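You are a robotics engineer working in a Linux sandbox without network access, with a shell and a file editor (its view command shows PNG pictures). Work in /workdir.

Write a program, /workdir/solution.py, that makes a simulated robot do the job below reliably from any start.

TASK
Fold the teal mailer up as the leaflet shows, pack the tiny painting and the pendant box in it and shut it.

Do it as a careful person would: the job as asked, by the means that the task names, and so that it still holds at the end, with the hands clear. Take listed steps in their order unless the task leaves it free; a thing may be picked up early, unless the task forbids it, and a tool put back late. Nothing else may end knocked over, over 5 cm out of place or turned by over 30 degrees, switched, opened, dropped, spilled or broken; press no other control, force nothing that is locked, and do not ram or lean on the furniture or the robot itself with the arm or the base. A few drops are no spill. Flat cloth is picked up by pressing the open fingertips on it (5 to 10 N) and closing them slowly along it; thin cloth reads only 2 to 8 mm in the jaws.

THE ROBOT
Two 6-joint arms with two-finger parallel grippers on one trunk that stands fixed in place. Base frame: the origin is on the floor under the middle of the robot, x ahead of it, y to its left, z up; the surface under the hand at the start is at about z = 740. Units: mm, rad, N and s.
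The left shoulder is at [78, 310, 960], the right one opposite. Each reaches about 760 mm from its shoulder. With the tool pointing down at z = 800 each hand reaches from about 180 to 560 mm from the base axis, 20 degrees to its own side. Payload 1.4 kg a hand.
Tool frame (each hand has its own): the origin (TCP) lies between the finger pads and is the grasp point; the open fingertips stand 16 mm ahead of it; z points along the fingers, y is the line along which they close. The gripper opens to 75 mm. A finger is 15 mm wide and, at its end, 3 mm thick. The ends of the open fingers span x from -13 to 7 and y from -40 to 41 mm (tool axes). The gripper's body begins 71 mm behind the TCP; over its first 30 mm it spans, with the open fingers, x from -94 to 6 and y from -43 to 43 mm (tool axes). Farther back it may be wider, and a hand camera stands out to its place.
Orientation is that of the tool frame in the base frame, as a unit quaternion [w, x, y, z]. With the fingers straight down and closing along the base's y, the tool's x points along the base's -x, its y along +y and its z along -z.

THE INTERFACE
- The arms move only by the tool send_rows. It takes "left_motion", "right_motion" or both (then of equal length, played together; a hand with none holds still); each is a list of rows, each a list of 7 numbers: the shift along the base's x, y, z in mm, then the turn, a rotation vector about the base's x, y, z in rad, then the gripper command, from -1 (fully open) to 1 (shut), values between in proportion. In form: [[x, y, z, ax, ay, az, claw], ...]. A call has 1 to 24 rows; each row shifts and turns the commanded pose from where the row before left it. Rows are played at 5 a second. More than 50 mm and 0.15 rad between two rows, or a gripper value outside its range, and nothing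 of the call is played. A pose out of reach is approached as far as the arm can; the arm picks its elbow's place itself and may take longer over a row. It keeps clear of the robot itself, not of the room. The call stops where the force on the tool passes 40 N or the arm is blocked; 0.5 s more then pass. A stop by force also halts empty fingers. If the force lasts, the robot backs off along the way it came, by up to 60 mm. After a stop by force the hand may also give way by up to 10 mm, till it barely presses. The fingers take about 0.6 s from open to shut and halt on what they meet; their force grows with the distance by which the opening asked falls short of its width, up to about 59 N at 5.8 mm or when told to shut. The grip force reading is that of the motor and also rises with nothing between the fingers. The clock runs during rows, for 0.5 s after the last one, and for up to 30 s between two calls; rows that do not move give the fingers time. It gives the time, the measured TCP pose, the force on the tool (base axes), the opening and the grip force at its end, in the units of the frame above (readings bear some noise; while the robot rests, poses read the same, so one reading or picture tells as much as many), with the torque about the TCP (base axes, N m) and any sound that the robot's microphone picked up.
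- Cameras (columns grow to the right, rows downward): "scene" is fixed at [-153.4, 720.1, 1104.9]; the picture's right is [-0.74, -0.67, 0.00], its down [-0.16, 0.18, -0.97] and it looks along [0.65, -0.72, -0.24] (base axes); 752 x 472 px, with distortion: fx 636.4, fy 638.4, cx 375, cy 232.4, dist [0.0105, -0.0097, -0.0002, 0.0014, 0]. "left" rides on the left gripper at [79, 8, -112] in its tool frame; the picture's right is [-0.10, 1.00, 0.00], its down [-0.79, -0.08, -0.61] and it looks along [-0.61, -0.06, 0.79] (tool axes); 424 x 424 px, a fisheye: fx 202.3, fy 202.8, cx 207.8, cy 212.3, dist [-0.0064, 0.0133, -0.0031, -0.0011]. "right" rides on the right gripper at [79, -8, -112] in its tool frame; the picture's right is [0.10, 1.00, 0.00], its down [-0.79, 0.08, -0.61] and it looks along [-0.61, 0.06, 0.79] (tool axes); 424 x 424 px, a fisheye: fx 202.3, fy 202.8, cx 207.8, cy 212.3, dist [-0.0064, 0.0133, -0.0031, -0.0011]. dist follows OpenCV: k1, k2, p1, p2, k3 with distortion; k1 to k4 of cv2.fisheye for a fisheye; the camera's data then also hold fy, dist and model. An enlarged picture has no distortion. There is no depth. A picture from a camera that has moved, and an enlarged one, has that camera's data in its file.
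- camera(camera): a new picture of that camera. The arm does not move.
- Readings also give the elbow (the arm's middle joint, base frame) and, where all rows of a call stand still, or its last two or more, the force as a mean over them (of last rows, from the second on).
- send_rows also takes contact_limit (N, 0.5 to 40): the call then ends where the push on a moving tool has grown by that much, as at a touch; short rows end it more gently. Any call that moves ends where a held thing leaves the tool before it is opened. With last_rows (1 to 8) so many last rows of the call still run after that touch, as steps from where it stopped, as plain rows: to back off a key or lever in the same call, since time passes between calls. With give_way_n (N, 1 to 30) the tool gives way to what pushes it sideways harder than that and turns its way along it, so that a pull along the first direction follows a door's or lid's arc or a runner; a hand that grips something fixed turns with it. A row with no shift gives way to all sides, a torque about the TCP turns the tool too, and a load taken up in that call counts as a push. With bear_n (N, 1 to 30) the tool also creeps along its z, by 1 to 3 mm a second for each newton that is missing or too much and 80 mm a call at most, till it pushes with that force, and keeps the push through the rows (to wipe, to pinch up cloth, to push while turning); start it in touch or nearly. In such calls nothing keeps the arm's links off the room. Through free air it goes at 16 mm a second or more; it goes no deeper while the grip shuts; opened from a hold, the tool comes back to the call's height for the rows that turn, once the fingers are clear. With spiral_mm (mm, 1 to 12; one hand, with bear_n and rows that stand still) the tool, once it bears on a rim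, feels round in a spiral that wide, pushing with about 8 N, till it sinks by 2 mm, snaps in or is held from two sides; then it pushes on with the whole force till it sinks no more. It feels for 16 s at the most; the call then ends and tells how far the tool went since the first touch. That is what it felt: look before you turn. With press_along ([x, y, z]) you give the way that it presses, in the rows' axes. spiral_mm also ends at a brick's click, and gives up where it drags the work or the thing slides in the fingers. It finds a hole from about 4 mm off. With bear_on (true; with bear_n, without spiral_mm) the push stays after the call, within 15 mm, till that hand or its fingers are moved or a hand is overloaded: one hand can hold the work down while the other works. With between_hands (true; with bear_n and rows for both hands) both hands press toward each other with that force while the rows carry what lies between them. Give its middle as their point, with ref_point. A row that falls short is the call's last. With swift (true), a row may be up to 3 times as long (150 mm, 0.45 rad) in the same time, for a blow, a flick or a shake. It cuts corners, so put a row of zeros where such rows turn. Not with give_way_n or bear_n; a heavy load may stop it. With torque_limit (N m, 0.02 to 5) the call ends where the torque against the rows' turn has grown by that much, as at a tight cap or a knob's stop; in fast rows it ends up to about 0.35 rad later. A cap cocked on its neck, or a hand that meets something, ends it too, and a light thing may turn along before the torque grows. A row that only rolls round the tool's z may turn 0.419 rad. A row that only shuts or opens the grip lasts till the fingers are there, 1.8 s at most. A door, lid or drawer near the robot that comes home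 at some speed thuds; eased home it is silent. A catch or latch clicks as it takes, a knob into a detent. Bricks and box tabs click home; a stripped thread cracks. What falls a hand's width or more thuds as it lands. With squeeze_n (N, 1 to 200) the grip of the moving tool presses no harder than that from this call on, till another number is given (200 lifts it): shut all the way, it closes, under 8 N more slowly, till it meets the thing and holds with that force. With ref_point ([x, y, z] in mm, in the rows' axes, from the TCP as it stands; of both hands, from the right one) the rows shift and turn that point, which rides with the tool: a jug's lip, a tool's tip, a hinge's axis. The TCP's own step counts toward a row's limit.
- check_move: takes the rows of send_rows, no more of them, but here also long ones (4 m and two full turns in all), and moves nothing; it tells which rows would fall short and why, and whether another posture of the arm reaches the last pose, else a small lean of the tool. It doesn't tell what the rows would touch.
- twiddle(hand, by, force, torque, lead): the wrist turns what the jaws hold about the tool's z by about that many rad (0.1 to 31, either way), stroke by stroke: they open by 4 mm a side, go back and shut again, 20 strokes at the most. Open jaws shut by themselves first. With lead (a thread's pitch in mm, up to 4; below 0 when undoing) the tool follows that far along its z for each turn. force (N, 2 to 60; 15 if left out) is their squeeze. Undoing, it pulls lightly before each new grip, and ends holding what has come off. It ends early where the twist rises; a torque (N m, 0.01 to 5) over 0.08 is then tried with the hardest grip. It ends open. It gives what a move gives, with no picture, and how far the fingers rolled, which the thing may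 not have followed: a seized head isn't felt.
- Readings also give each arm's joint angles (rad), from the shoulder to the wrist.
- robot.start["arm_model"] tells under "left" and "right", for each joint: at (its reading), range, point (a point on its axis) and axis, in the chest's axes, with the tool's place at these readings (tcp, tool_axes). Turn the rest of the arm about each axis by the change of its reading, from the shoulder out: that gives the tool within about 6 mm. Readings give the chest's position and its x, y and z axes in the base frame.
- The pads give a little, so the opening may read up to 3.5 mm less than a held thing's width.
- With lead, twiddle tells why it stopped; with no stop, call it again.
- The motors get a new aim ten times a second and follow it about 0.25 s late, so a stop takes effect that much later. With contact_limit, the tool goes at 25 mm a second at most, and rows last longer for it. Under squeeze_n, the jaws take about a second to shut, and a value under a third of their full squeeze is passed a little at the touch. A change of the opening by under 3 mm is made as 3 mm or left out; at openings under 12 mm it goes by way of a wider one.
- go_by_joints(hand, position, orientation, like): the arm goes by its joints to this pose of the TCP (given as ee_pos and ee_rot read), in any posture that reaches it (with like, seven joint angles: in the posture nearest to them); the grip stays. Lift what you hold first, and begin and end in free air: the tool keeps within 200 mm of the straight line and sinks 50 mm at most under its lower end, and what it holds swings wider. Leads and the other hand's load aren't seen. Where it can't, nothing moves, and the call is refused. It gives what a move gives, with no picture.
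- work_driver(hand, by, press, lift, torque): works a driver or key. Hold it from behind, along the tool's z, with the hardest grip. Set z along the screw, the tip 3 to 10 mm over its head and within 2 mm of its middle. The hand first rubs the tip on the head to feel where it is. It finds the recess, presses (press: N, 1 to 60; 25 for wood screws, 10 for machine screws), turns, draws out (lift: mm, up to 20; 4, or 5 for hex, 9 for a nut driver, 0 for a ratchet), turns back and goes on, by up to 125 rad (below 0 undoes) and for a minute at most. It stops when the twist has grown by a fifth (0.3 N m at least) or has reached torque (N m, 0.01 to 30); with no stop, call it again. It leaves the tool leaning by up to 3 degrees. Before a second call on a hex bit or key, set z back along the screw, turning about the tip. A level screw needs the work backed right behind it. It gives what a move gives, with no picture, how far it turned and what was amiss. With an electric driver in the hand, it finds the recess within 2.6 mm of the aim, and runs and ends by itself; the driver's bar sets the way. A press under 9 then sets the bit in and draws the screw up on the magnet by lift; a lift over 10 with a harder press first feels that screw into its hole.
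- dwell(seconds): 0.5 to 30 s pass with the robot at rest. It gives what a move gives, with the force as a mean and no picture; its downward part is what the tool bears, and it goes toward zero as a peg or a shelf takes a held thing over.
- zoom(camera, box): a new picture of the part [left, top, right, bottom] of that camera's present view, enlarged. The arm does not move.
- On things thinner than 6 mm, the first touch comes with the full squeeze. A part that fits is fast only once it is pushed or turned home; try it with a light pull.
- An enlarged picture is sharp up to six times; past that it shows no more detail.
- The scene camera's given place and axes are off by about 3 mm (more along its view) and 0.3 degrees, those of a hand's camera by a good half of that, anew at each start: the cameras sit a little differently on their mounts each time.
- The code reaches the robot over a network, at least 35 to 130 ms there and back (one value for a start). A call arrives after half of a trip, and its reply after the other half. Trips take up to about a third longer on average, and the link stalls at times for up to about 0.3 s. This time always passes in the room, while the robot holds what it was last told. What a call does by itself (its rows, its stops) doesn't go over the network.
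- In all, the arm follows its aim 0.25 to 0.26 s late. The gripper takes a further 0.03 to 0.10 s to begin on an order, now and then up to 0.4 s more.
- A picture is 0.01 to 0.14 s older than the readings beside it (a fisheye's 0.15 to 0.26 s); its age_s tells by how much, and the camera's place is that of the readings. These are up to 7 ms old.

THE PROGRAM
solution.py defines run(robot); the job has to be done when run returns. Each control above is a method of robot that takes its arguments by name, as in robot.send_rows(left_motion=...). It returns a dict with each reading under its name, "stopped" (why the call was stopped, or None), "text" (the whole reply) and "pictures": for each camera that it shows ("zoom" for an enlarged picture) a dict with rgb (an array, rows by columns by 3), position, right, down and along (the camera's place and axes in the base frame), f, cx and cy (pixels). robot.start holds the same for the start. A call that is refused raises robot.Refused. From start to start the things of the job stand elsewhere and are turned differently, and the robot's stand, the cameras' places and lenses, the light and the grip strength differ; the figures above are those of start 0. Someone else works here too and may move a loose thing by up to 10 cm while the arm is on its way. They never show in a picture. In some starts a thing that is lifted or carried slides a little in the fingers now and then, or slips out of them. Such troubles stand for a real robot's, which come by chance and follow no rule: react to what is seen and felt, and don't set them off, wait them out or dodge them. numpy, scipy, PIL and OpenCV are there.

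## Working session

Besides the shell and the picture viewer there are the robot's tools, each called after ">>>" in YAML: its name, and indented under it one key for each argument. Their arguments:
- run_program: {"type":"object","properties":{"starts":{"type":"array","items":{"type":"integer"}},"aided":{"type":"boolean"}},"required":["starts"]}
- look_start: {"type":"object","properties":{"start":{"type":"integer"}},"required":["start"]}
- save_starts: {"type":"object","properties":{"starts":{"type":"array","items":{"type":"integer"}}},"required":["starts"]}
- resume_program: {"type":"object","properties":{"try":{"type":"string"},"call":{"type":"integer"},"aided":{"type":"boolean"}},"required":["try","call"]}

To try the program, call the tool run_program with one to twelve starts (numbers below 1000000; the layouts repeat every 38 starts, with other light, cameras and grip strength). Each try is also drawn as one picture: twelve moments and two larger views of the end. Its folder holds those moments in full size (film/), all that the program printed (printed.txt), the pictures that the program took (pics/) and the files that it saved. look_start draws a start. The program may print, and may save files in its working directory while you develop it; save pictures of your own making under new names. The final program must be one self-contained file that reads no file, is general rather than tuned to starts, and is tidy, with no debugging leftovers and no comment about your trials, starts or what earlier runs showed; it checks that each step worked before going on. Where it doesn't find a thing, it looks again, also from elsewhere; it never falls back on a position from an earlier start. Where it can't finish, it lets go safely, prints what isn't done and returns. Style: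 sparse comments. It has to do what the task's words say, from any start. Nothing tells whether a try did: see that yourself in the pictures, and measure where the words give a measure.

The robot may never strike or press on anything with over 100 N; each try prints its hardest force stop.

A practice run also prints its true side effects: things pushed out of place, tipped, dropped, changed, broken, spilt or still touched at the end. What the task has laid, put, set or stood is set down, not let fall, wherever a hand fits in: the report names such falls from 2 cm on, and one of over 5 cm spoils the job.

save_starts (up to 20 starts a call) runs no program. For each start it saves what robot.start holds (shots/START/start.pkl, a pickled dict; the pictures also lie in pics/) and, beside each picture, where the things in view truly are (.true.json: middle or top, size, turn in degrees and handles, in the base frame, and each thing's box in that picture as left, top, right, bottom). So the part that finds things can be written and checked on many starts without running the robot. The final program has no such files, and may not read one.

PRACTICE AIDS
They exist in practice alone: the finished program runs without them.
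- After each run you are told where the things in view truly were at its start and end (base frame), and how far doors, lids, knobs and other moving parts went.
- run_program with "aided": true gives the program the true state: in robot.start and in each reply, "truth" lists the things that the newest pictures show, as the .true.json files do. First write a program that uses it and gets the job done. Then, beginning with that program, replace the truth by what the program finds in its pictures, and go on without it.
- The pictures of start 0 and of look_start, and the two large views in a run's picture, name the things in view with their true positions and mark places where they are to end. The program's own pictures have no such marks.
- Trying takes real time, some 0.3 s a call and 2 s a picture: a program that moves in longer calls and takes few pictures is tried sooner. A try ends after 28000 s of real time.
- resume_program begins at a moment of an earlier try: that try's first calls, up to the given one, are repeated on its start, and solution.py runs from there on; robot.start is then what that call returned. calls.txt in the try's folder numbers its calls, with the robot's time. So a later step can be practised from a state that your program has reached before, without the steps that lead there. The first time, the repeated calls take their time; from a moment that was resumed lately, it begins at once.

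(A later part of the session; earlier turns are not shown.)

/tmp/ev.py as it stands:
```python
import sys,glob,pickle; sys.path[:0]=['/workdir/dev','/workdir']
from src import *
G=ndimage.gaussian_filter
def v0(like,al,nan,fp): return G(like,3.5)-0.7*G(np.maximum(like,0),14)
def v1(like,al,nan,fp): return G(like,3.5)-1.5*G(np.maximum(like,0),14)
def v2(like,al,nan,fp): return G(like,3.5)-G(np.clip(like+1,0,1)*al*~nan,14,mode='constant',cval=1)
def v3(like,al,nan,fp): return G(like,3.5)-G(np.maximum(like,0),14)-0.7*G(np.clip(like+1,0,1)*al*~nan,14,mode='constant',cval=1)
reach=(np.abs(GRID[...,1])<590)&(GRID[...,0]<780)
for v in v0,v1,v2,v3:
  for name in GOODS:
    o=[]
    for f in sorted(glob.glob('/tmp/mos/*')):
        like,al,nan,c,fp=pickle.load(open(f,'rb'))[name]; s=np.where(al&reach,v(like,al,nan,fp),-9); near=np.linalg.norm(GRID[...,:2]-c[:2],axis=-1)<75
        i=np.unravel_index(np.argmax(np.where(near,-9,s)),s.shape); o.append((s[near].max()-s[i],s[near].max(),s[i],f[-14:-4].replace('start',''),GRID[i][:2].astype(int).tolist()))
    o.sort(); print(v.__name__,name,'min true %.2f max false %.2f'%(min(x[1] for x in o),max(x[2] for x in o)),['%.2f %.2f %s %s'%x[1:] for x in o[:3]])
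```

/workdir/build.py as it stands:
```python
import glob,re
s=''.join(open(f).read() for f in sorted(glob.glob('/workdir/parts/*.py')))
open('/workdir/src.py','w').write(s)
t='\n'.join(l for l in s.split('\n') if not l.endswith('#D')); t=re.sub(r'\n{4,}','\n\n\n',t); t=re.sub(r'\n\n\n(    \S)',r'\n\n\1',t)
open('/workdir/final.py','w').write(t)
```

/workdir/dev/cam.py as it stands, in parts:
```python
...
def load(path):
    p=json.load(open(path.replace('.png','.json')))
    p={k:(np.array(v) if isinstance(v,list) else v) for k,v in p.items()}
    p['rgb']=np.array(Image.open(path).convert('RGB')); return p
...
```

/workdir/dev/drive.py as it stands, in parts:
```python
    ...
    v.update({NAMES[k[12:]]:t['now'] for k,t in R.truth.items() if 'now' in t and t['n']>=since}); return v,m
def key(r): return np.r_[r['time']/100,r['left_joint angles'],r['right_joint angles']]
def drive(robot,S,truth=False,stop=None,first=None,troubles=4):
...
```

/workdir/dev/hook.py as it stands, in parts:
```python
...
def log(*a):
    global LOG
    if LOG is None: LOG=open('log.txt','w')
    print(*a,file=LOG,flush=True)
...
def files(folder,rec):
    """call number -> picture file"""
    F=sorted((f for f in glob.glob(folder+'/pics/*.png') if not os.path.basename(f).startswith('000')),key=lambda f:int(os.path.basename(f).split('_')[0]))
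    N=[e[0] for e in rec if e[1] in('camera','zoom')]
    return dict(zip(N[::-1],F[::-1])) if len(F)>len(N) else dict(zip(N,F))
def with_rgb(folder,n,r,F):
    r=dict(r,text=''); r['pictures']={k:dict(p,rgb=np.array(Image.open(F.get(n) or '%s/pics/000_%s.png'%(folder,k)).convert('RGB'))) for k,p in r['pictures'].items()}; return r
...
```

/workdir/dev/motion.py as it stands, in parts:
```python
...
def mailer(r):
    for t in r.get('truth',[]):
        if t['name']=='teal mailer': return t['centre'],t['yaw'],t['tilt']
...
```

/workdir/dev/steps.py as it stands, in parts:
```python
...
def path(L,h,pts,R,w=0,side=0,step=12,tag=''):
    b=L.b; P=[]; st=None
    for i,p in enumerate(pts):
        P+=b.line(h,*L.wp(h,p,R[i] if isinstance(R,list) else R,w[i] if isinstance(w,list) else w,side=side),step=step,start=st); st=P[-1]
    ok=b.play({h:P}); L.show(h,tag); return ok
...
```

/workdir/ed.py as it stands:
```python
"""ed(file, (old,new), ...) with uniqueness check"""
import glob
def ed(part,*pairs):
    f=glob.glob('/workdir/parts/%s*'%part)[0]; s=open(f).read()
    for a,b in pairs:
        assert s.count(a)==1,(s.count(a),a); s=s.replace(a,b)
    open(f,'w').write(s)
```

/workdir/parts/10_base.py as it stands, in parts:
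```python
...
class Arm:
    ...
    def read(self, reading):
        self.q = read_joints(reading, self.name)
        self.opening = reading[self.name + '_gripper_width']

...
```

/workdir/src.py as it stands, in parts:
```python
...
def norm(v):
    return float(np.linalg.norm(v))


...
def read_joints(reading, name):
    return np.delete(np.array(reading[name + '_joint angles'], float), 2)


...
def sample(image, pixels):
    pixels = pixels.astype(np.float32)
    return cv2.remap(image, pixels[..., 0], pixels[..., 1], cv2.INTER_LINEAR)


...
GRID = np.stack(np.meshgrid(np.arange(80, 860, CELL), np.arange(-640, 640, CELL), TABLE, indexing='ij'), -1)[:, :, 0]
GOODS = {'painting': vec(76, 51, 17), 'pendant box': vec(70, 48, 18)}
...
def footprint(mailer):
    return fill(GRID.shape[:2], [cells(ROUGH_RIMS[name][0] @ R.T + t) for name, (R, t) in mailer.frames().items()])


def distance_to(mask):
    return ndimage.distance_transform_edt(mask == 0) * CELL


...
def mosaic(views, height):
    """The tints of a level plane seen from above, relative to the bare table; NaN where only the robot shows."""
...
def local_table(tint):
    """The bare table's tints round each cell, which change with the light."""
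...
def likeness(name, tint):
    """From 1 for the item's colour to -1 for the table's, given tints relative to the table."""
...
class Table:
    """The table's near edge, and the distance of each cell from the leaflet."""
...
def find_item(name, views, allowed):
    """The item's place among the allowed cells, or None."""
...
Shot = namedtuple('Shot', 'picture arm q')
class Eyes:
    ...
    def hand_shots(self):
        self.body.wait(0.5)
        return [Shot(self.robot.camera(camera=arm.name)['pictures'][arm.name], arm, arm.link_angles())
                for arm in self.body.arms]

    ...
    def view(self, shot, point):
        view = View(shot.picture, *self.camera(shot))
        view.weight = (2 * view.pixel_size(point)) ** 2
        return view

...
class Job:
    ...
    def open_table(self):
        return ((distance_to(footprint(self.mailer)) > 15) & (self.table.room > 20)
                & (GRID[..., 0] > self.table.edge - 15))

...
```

View /tmp/m.png

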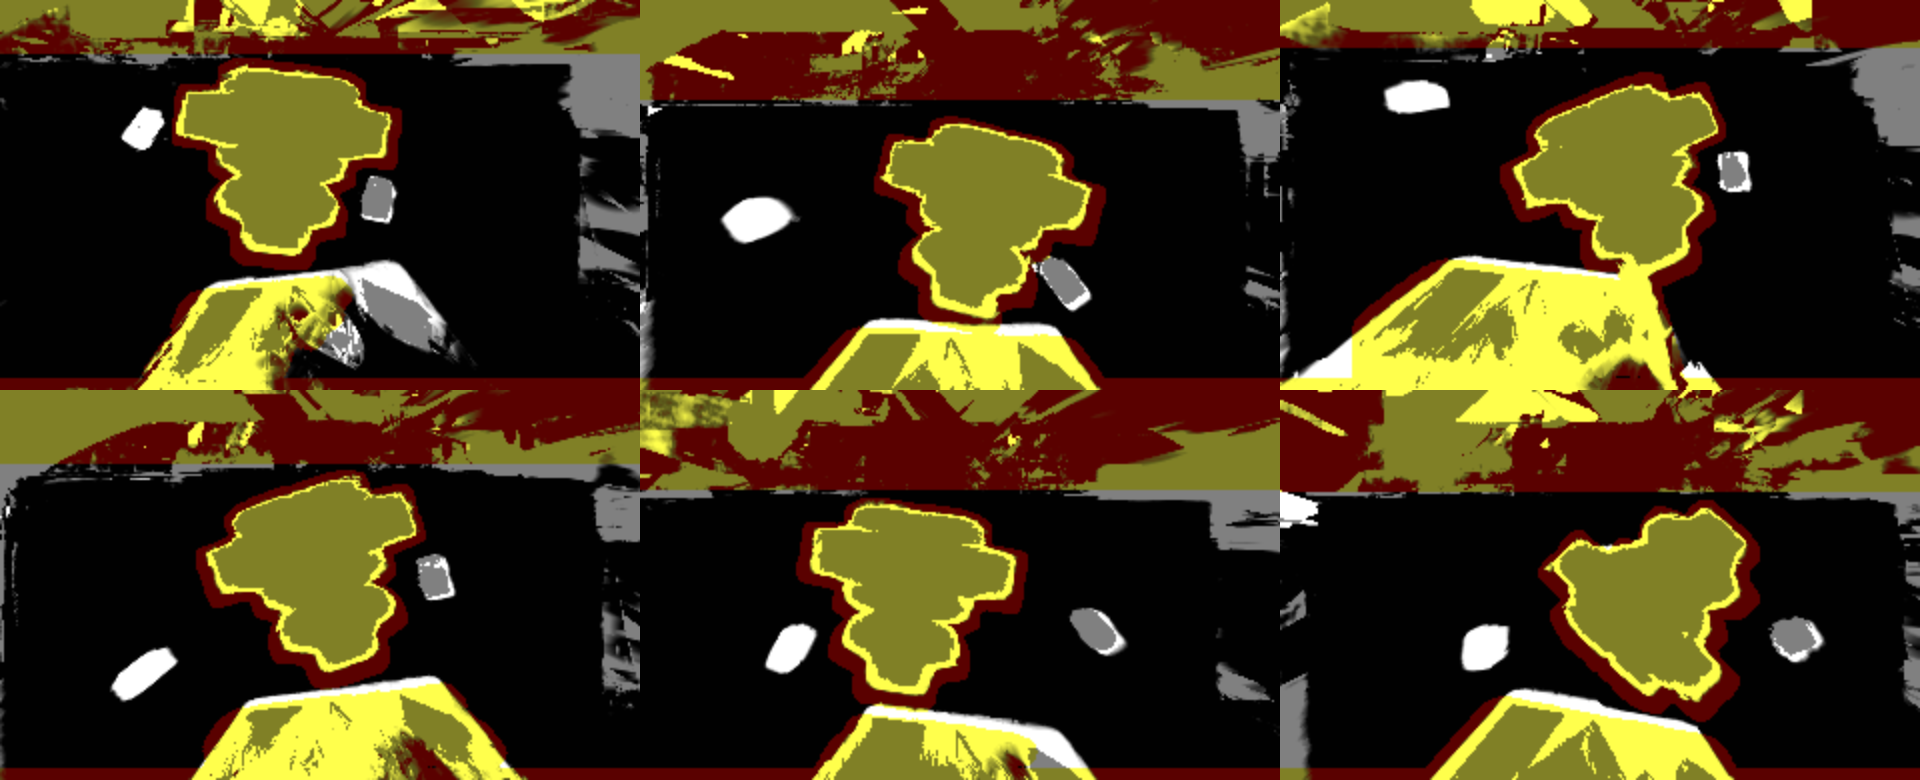

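```bash
cd /workdir && python3 - <<'EOF'
s=open('/tmp/ev.py').read()
s=s.replace("reach=","""def mk(k,sig,inner):
    def v(like,al,nan,fp): return G(like,inner)-k*G(np.clip(like+1,0,1)*(distance_to(fp)>15)*~nan,sig,mode='constant',cval=1)
    v.__name__='k%.1f s%d i%.1f'%(k,sig,inner); return v
reach=""").replace("for v in v0,v1,v2,v3","for v in mk(1,14,3.5),mk(1,20,3.5),mk(1.5,20,3.5),mk(1,20,4.5),mk(1,20,2.5)")
open('/tmp/ev.py','w').write(s)
EOF
python3 /tmp/ev.py
```

```text
k1.0 s14 i3.5 painting min true 0.22 max false -0.25 ['0.22 -0.25 82_74 [360, -292]', '0.41 -0.28 2_102 [440, -332]', '0.45 -0.27 77_64 [444, -332]']
k1.0 s14 i3.5 pendant box min true 0.59 max false 0.37 ['0.67 0.37 82_68 [632, 140]', '0.62 0.31 77_58 [636, 36]', '0.63 0.29 77_60 [700, 148]']
k1.0 s20 i3.5 painting min true 0.33 max false -0.16 ['0.33 -0.16 82_74 [360, -292]', '0.51 -0.17 2_102 [440, -328]', '0.50 -0.20 82_70 [540, -224]']
k1.0 s20 i3.5 pendant box min true 0.68 max false 0.47 ['0.75 0.47 82_68 [632, 140]', '0.68 0.31 82_74 [428, 312]', '0.70 0.33 77_58 [636, 36]']
k1.5 s20 i3.5 painting min true 0.26 max false -0.21 ['0.26 -0.21 82_74 [360, -292]', '0.40 -0.26 2_100 [332, -420]', '0.45 -0.25 2_102 [440, -328]']
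k1.5 s20 i3.5 pendant box min true 0.58 max false 0.26 ['0.63 0.25 82_74 [428, 312]', '0.68 0.26 82_68 [632, 140]', '0.67 0.24 82_95 [504, -356]']
k1.0 s20 i4.5 painting min true 0.15 max false -0.20 ['0.15 -0.27 82_74 [360, -292]', '0.26 -0.23 82_70 [544, -228]', '0.27 -0.23 2_102 [440, -324]']
k1.0 s20 i4.5 pendant box min true 0.49 max false 0.34 ['0.57 0.34 82_68 [636, 140]', '0.57 0.29 77_58 [636, 36]', '0.49 0.13 82_74 [432, 308]']
k1.0 s20 i2.5 painting min true 0.56 max false -0.10 ['0.56 -0.10 82_74 [360, -288]', '0.66 -0.16 2_100 [336, -412]', '0.68 -0.16 77_62 [332, -412]']
k1.0 s20 i2.5 pendant box min true 0.76 max false 0.56 ['0.80 0.55 82_95 [504, -356]', '0.83 0.56 82_74 [424, 312]', '0.85 0.56 82_68 [632, 144]']
```

```bash
cd /workdir && python3 - <<'EOF'
from ed import ed
ed('35',('''def find_item(name, views, allowed):
    """The item's place among the allowed cells, or None."""
    tint = mosaic(views, GOODS[name][2])
    like = likeness(name, tint - local_table(tint))
    score = ndimage.gaussian_filter(like, 3.5) - 0.7 * ndimage.gaussian_filter(np.maximum(like, 0), 14)
''','''def find_item(name, views, mailer, allowed):
    """The item among the allowed cells, as a spot of its colour with bare table round it, or None."""
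    tint = mosaic(views, GOODS[name][2])
    like = likeness(name, tint - local_table(tint))
    clutter = np.minimum(like + 1, 1) * (distance_to(footprint(mailer)) > 15) * np.isfinite(tint[..., 0])
    score = ndimage.gaussian_filter(like, 3) - 1.5 * ndimage.gaussian_filter(clutter, 20, mode='constant', cval=0.5)
'''),("    if score[cell] < 0.1 or not patches:","    globals()['SC'] = score, allowed  #D\n    if score[cell] < 0.1 or not patches:"))
ed('60',("find_item(name, views, self.open_table())","find_item(name, views, self.mailer, self.open_table())"),
("(GRID[..., 0] > self.table.edge - 15))","(GRID[..., 0] > self.table.edge - 15) & (np.abs(GRID[..., 1]) < 590))"))
ed('65',("""        item = find_item(name, [job.eyes.view(shot, job.mailer.origin) for shot in job.eyes.hand_shots()], allowed)
""","""        views = [job.eyes.view(shot, job.mailer.origin) for shot in job.eyes.hand_shots()]
        item = find_item(name, views, job.mailer, allowed)
"""))
EOF
python3 build.py; cat > itm.py <<'EOF'
"""re-run the close-up item searches of runs offline"""
import sys,glob,pickle,re,os; sys.path[:0]=['/workdir/dev','/workdir']
os.environ['OMP_NUM_THREADS']='1'
import hook, drive, src as S, numpy as np
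from src import *
from multiprocessing import Pool
def one(d):
    rec=hook.read(d); F=hook.files(d,rec); R={e[0]:e[3] for e in rec}; St=sorted(glob.glob(d+'/state_*.pkl'),key=lambda f:int(f.split('_')[-1][:-4])); o=[]
    for l in open(d+'/log.txt'):
        m=re.match(r'(\d+)\s+item (.*) (\[.*?\]) (\S+) t',l)
        if not m or int(m[1])<int(St[0].split('_')[-1][:-4]): continue
        n,name,c=int(m[1]),m[2],np.array(eval(m[3]))
        job=pickle.load(open([f for f in St if int(f.split('_')[-1][:-4])<n][-1],'rb'))[0]
        V=[job.eyes.view(Shot(hook.with_rgb(d,k,R[k],F)['pictures'][a.name],a,read_joints(R[n-2],a.name)),job.mailer.origin) for k,a in zip((n-1,n),job.body.arms)]
        it=find_item(name,V,job.mailer,job.open_table()); s,al=S.SC; s=np.where(al,s,-9); near=np.linalg.norm(GRID[...,:2]-c[:2],axis=-1)<75
        o.append((name,s[near].max(),s[~near].max(),d[5:],n,it and round(norm(it.p[:2]-c[:2]))))
    return o
D=[d for p in sys.argv[1].split(',') for d in sorted(glob.glob('runs/%s*'%p)) if glob.glob(d+'/state_*')]
with Pool(2) as p: O=sum(p.map(one,D,1),[])
for name in GOODS:
    o=[x[1:] for x in O if x[0]==name]; print(name,len(o))
    for k in (lambda x:x[0]),(lambda x:-x[1]),(lambda x:-(x[4] or 99)): print('  ',' | '.join('%.2f %.2f %s %s %s'%x for x in sorted(o,key=k)[:5]))
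EOF
time python3 itm.py 077,082
```

```text
painting 70
   -0.12 -0.00 077_start63 55 None | -0.03 -0.03 077_start62 91 None | -0.03 -0.03 077_start62 122 None | -0.03 -0.03 077_start62 86 None | -0.03 -0.03 077_start62 117 None
   0.68 -0.00 082_start75 66 5 | -0.12 -0.00 077_start63 55 None | 0.68 -0.00 082_start68 55 4 | 0.62 -0.00 082_start95 76 7 | 0.61 -0.00 077_start57 55 6
   -0.03 -0.03 077_start62 55 None | -0.03 -0.03 077_start62 60 None | -0.01 -0.01 077_start62 65 None | -0.03 -0.03 077_start62 86 None | -0.03 -0.03 077_start62 91 None
pendant box 58
   0.50 0.10 082_start70 486 11 | 0.54 0.20 082_start102 71 6 | 0.55 0.16 082_start67 460 7 | 0.55 0.23 077_start63 77 4 | 0.56 0.47 082_start75 71 8
   0.64 0.85 082_start69 82 None | 0.68 0.85 082_start73 82 None | 0.67 0.84 082_start69 71 307 | 0.61 0.78 082_start71 71 None | 0.66 0.70 082_start71 82 None
   0.67 0.84 082_start69 71 307 | 0.64 0.85 082_start69 82 None | 0.61 0.78 082_start71 71 None | 0.66 0.70 082_start71 82 None | 0.68 0.85 082_start73 82 None
real	0m29.825s
user	0m51.351s
sys	0m3.829s
```

```bash
cd /workdir && sed -n 1,14p runs/077_start63/log.txt | cut -c1-140; cat > /tmp/v.py <<'EOF'
import sys; sys.argv=['x','zzz']
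src=open('/workdir/itm.py').read().split('def one')[0]; exec(src)
ims=[]
for d,n,name in(('082_start69',71,'pendant box'),('082_start73',82,'pendant box'),('077_start63',55,'painting')):
    d='runs/'+d; rec=hook.read(d); F=hook.files(d,rec); R={e[0]:e[3] for e in rec}; job=pickle.load(open(sorted(glob.glob(d+'/state_*.pkl'),key=lambda f:int(f.split('_')[-1][:-4]))[0],'rb'))[0]
    V=[job.eyes.view(Shot(hook.with_rgb(d,k,R[k],F)['pictures'][a.name],a,read_joints(R[n-2],a.name)),job.mailer.origin) for k,a in zip((n-1,n),job.body.arms)]
    tint=mosaic(V,18); like=likeness(name,tint-local_table(tint)); al=job.open_table(); find_item(name,V,job.mailer,al); s=np.where(al,S.SC[0],-9); print(GRID[np.unravel_index(s.argmax(),s.shape)])
    im=np.repeat((128+127*like)[...,None],3,2); im[~al,0]*=0.3; im[np.isnan(tint[...,0]),1]=0
    ims.append(np.hstack([cv2.resize(im.astype(np.uint8),(696,424))]+[v.rgb[...,::-1].astype(np.uint8) for v in V]))
cv2.imwrite('/tmp/m.png',np.vstack(ims))
EOF
python3 /tmp/v.py
```

```text
0 == survey t=0
   offset [-5.3 -0.   0. ] edge 236.0
49   item painting [426.0, 115.0, 748.0] -22.0 t0 | err [ 1.4  0.9 -0.5]
49   item pendant box [525.0, -406.0, 749.0] 76.0 t0 | err [ 1.2 -3.2  0.5]
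50 == clear_table t=59
55   item painting [426.0, 115.0, 748.0] -22.0 t0 | err None
60   item painting [426.0, 115.0, 748.0] -22.0 t0 | err [0.7 1.9 1. ]
64   peek gripped Way(lean=30, skew=0, roll=0, back=0) 50.5 d[0 0 -0] t0  | 
72   item painting [524.0, 399.0, 748.0] 0.0 t0 | err [1.7 3.3 0. ]
77   item pendant box [525.0, -406.0, 749.0] 76.0 t0 | err [ 1.8  0.8 -1. ]
80   peek gripped Way(lean=30, skew=0, roll=0, back=0) 46.9 d[0 0 -0] t0  | 
88   item pendant box [495.0, -437.0, 749.0] 0.0 t0 | err [ 6.1 -3.   0. ]
91 == lay_blank t=120
95   look [396, -151, -108] t0  | err 0.5 -0.3 0.4 
[608.  28. 740.]
[584.  12. 740.]
[332. 388. 740.]
```

View /tmp/m.png

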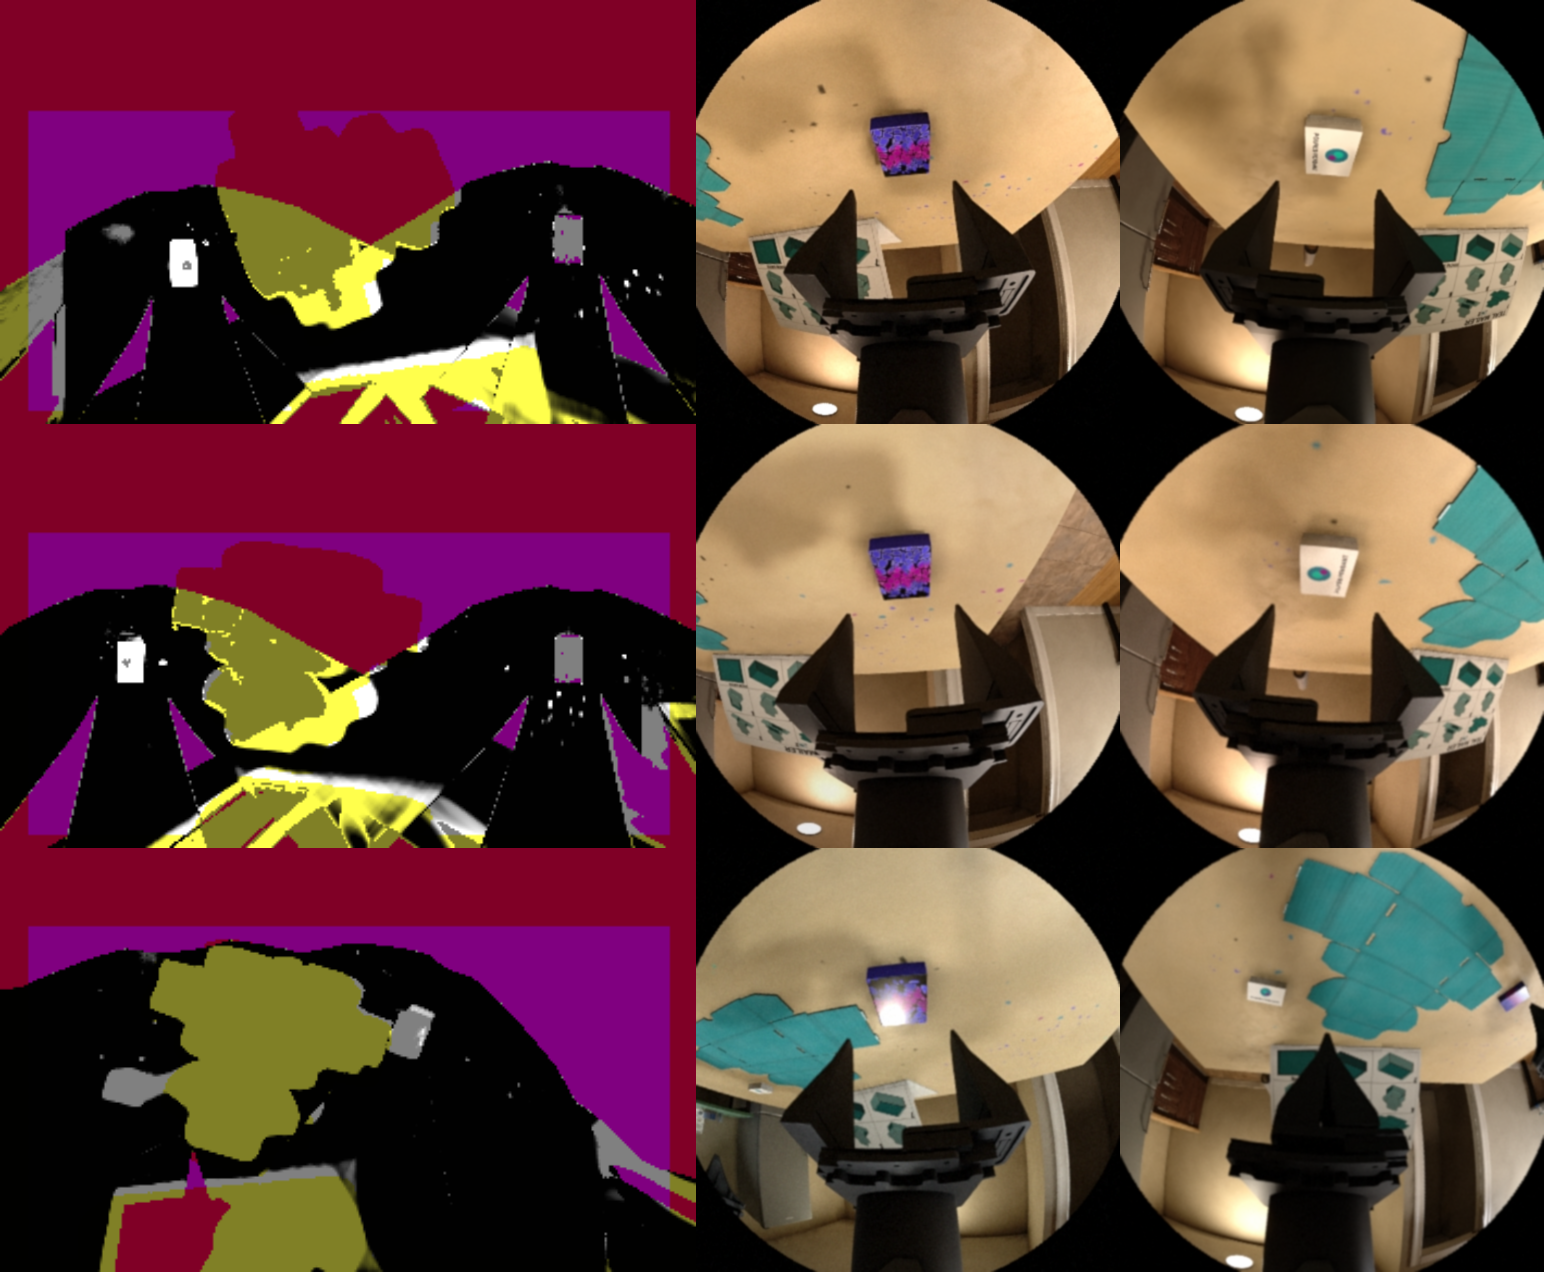

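```bash
cd /workdir && python3 - <<'EOF'
from ed import ed
ed('35',('''def mosaic(views, height):
    """The tints of a level plane seen from above, relative to the bare table; NaN where only the robot shows."""
''','''def mosaic(views, height, most_teal=1.0):
    """The tints of a level plane seen from above, relative to the bare table; NaN where it is hidden."""
'''),("            layer[layer[..., 0] < -1.2] = np.nan\n","            layer[(layer[..., 0] < -1.2) | (sample(view.teal, pixels) > most_teal)] = np.nan\n"),
("    tint = mosaic(views, GOODS[name][2])\n","    tint = mosaic(views, GOODS[name][2], most_teal=0.1)\n"),
("axis=-1)) > 0.16\n","axis=-1)) > 0.11\n"))
EOF
python3 build.py; cat > svy.py <<'EOF'
"""re-run recorded surveys offline: item scores and leaflet masks"""
import sys,glob,pickle,os; sys.path[:0]=['/workdir/dev','/workdir']
os.environ['OMP_NUM_THREADS']='1'
import hook, drive, src as S, numpy as np, cv2
from src import *
from multiprocessing import Pool
def one(d):
    rec=hook.read(d); F=hook.files(d,rec); R={e[0]:e[3] for e in rec}; f=sorted(glob.glob(d+'/state_*.pkl'),key=lambda f:int(f.split('_')[-1][:-4]))[0]
    job,_,N,_,T=pickle.load(open(f,'rb')); V=[]; A={a.name:a for a in job.body.arms}
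    for n,name,kw,r in rec:
        if n>N: break
        if 'left_joint angles' in r and name!='camera': last=r
        if name=='camera': a=A[kw['camera']]; V.append(job.eyes.view(Shot(hook.with_rgb(d,n,r,F)['pictures'][a.name],a,read_joints(last,a.name)),job.mailer.origin))
    old=job.table.room==0; job.table=Table(V,job.mailer); o=[]
    for name in GOODS:
        c=np.array(T[drive.GOODS[name]]['centre']); it=find_item(name,V,job.mailer,job.open_table()); s,al=S.SC; s=np.where(al,s,-9); near=np.linalg.norm(GRID[...,:2]-c[:2],axis=-1)<75
        o.append((name,s[near].max(),s[~near].max(),d[5:],it and round(norm(it.p[:2]-c[:2]))))
    im=np.clip(128+100*np.nan_to_num(mosaic(V,0),nan=-1.2),0,255).astype(np.uint8); new=job.table.room==0
    im[new&old]//=2; im[new&~old]=(255,0,0); im[old&~new]=(0,0,255); cv2.putText(im,d[-3:],(0,20),0,0.6,(255,255,255))
    return o,im
D=[d for p in sys.argv[1].split(',') for d in sorted(glob.glob('runs/%s*'%p)) if glob.glob(d+'/state_*')]
with Pool(2) as p: O=p.map(one,D,1)
ims=[x[1] for x in O]; ims+=[0*ims[0]]*(-len(ims)%6); cv2.imwrite('/tmp/m.png',np.vstack([np.hstack(ims[i:i+6]) for i in range(0,len(ims),6)])); O=sum((x[0] for x in O),[])
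for name in GOODS:
    o=[x[1:] for x in O if x[0]==name]; print(name,len(o))
    for k in (lambda x:x[0]),(lambda x:-x[1]),(lambda x:-(99 if x[3] is None else x[3])): print('  ',' | '.join('%.2f %.2f %s %s'%x for x in sorted(o,key=k)[:4]))
EOF
time python3 svy.py 071,072,075,077,082; python3 itm.py 075,077,082 | tail -4
```

```text
painting 36
   0.11 -0.23 075_start55 4 | 0.27 -0.20 071_start45 3 | 0.31 -0.20 072_start45 2 | 0.43 -0.16 082_start74 3
   0.66 -0.13 077_start61 4 | 0.56 -0.15 082_start71 5 | 0.43 -0.16 082_start74 3 | 0.72 -0.18 075_start53 3
   0.56 -0.23 082_start102 9 | 0.74 -0.22 077_start56 8 | 0.59 -0.50 077_start58 7 | 0.72 -0.24 082_start69 7
pendant box 36
   0.47 0.24 077_start58 10 | 0.61 0.24 072_start43 5 | 0.61 0.25 071_start43 4 | 0.66 0.21 075_start50 9
   0.75 0.32 082_start74 3 | 0.76 0.30 075_start55 6 | 0.68 0.29 082_start95 2 | 0.73 0.28 082_start100 9
   0.76 0.27 082_start69 11 | 0.47 0.24 077_start58 10 | 0.70 0.25 082_start70 10 | 0.66 0.21 075_start50 9
pendant box 74
   0.46 0.06 082_start102 71 6 | 0.48 0.30 075_start54 70 0 | 0.49 0.38 077_start60 71 2 | 0.51 0.57 082_start75 71 515 | 0.51 0.01 077_start64 71 1
   0.69 0.58 082_start73 497 4 | 0.63 0.57 077_start63 551 4 | 0.67 0.57 077_start58 71 10 | 0.51 0.57 082_start75 71 515 | 0.51 0.56 082_start70 486 388
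   0.51 0.57 082_start75 71 515 | 0.51 0.56 082_start70 486 388 | 0.48 0.30 075_start54 70 0 | 0.60 0.55 082_start70 491 16 | 0.68 0.28 077_start56 87 14
real	1m20.500s
user	2m11.332s
sys	0m21.196s
```

View /tmp/m.png

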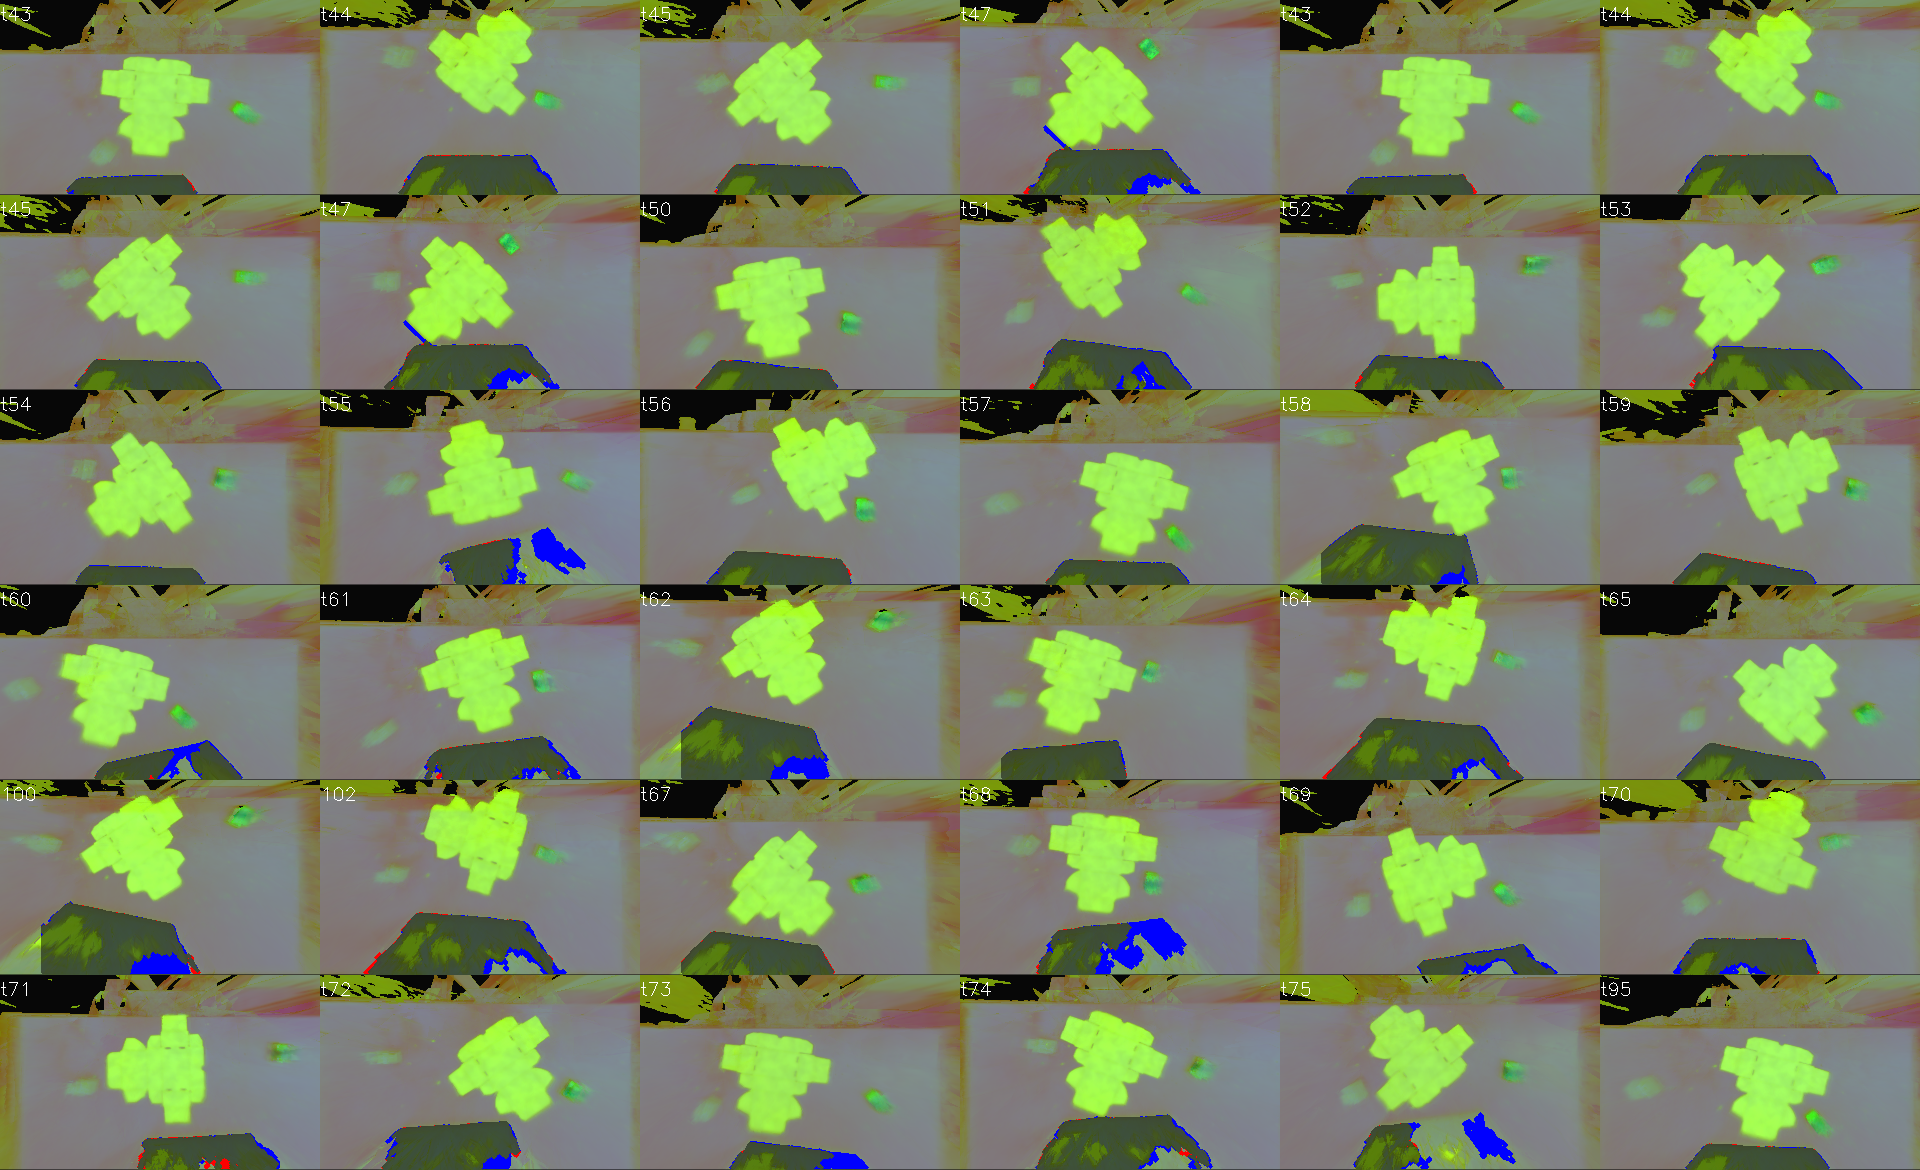

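```bash
cd /workdir && python3 - <<'EOF'
from ed import ed
ed('35',('''def local_table(tint):''','''def local_table(tint, spread=12):'''),
("""        local = (ndimage.gaussian_filter(np.where(bare, tint, 0), (12, 12, 0))
                 / (ndimage.gaussian_filter(bare * 1.0, (12, 12, 0)) + 1e-3))""","""        local = (ndimage.gaussian_filter(np.where(bare, tint, 0), (spread, spread, 0))
                 / (ndimage.gaussian_filter(bare * 1.0, (spread, spread, 0)) + 1e-3))"""),
("(tint - local_table(tint))[..., 1:], axis=-1)) > 0.11","(tint - local_table(tint, 40))[..., 1:], axis=-1)) > 0.13"),
("(distance_to(footprint(blank)) > 10) & (GRID[..., 0] > self.edge + 20)","(distance_to(footprint(blank)) > 16) & (GRID[..., 0] > 480)"))
EOF
python3 build.py; python3 svy.py 072,075,077,082 | grep -v "^p" | cut -c1-140
```

```text
   0.11 -0.23 075_start55 4 | 0.31 -0.20 072_start45 2 | 0.43 -0.16 082_start74 3 | 0.45 -0.25 077_start62 3
   0.66 -0.13 077_start61 4 | 0.56 -0.15 082_start71 5 | 0.43 -0.16 082_start74 3 | 0.72 -0.18 075_start53 3
   0.56 -0.23 082_start102 9 | 0.74 -0.22 077_start56 8 | 0.59 -0.50 077_start58 7 | 0.72 -0.24 082_start69 7
   0.47 0.24 077_start58 10 | 0.61 0.24 072_start43 5 | 0.66 0.24 075_start50 9 | 0.68 0.29 082_start95 2
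   0.75 0.32 082_start74 3 | 0.76 0.30 075_start55 6 | 0.68 0.29 082_start95 2 | 0.73 0.28 082_start100 9
   0.76 0.27 082_start69 11 | 0.47 0.24 077_start58 10 | 0.70 0.25 082_start70 10 | 0.66 0.24 075_start50 9
```

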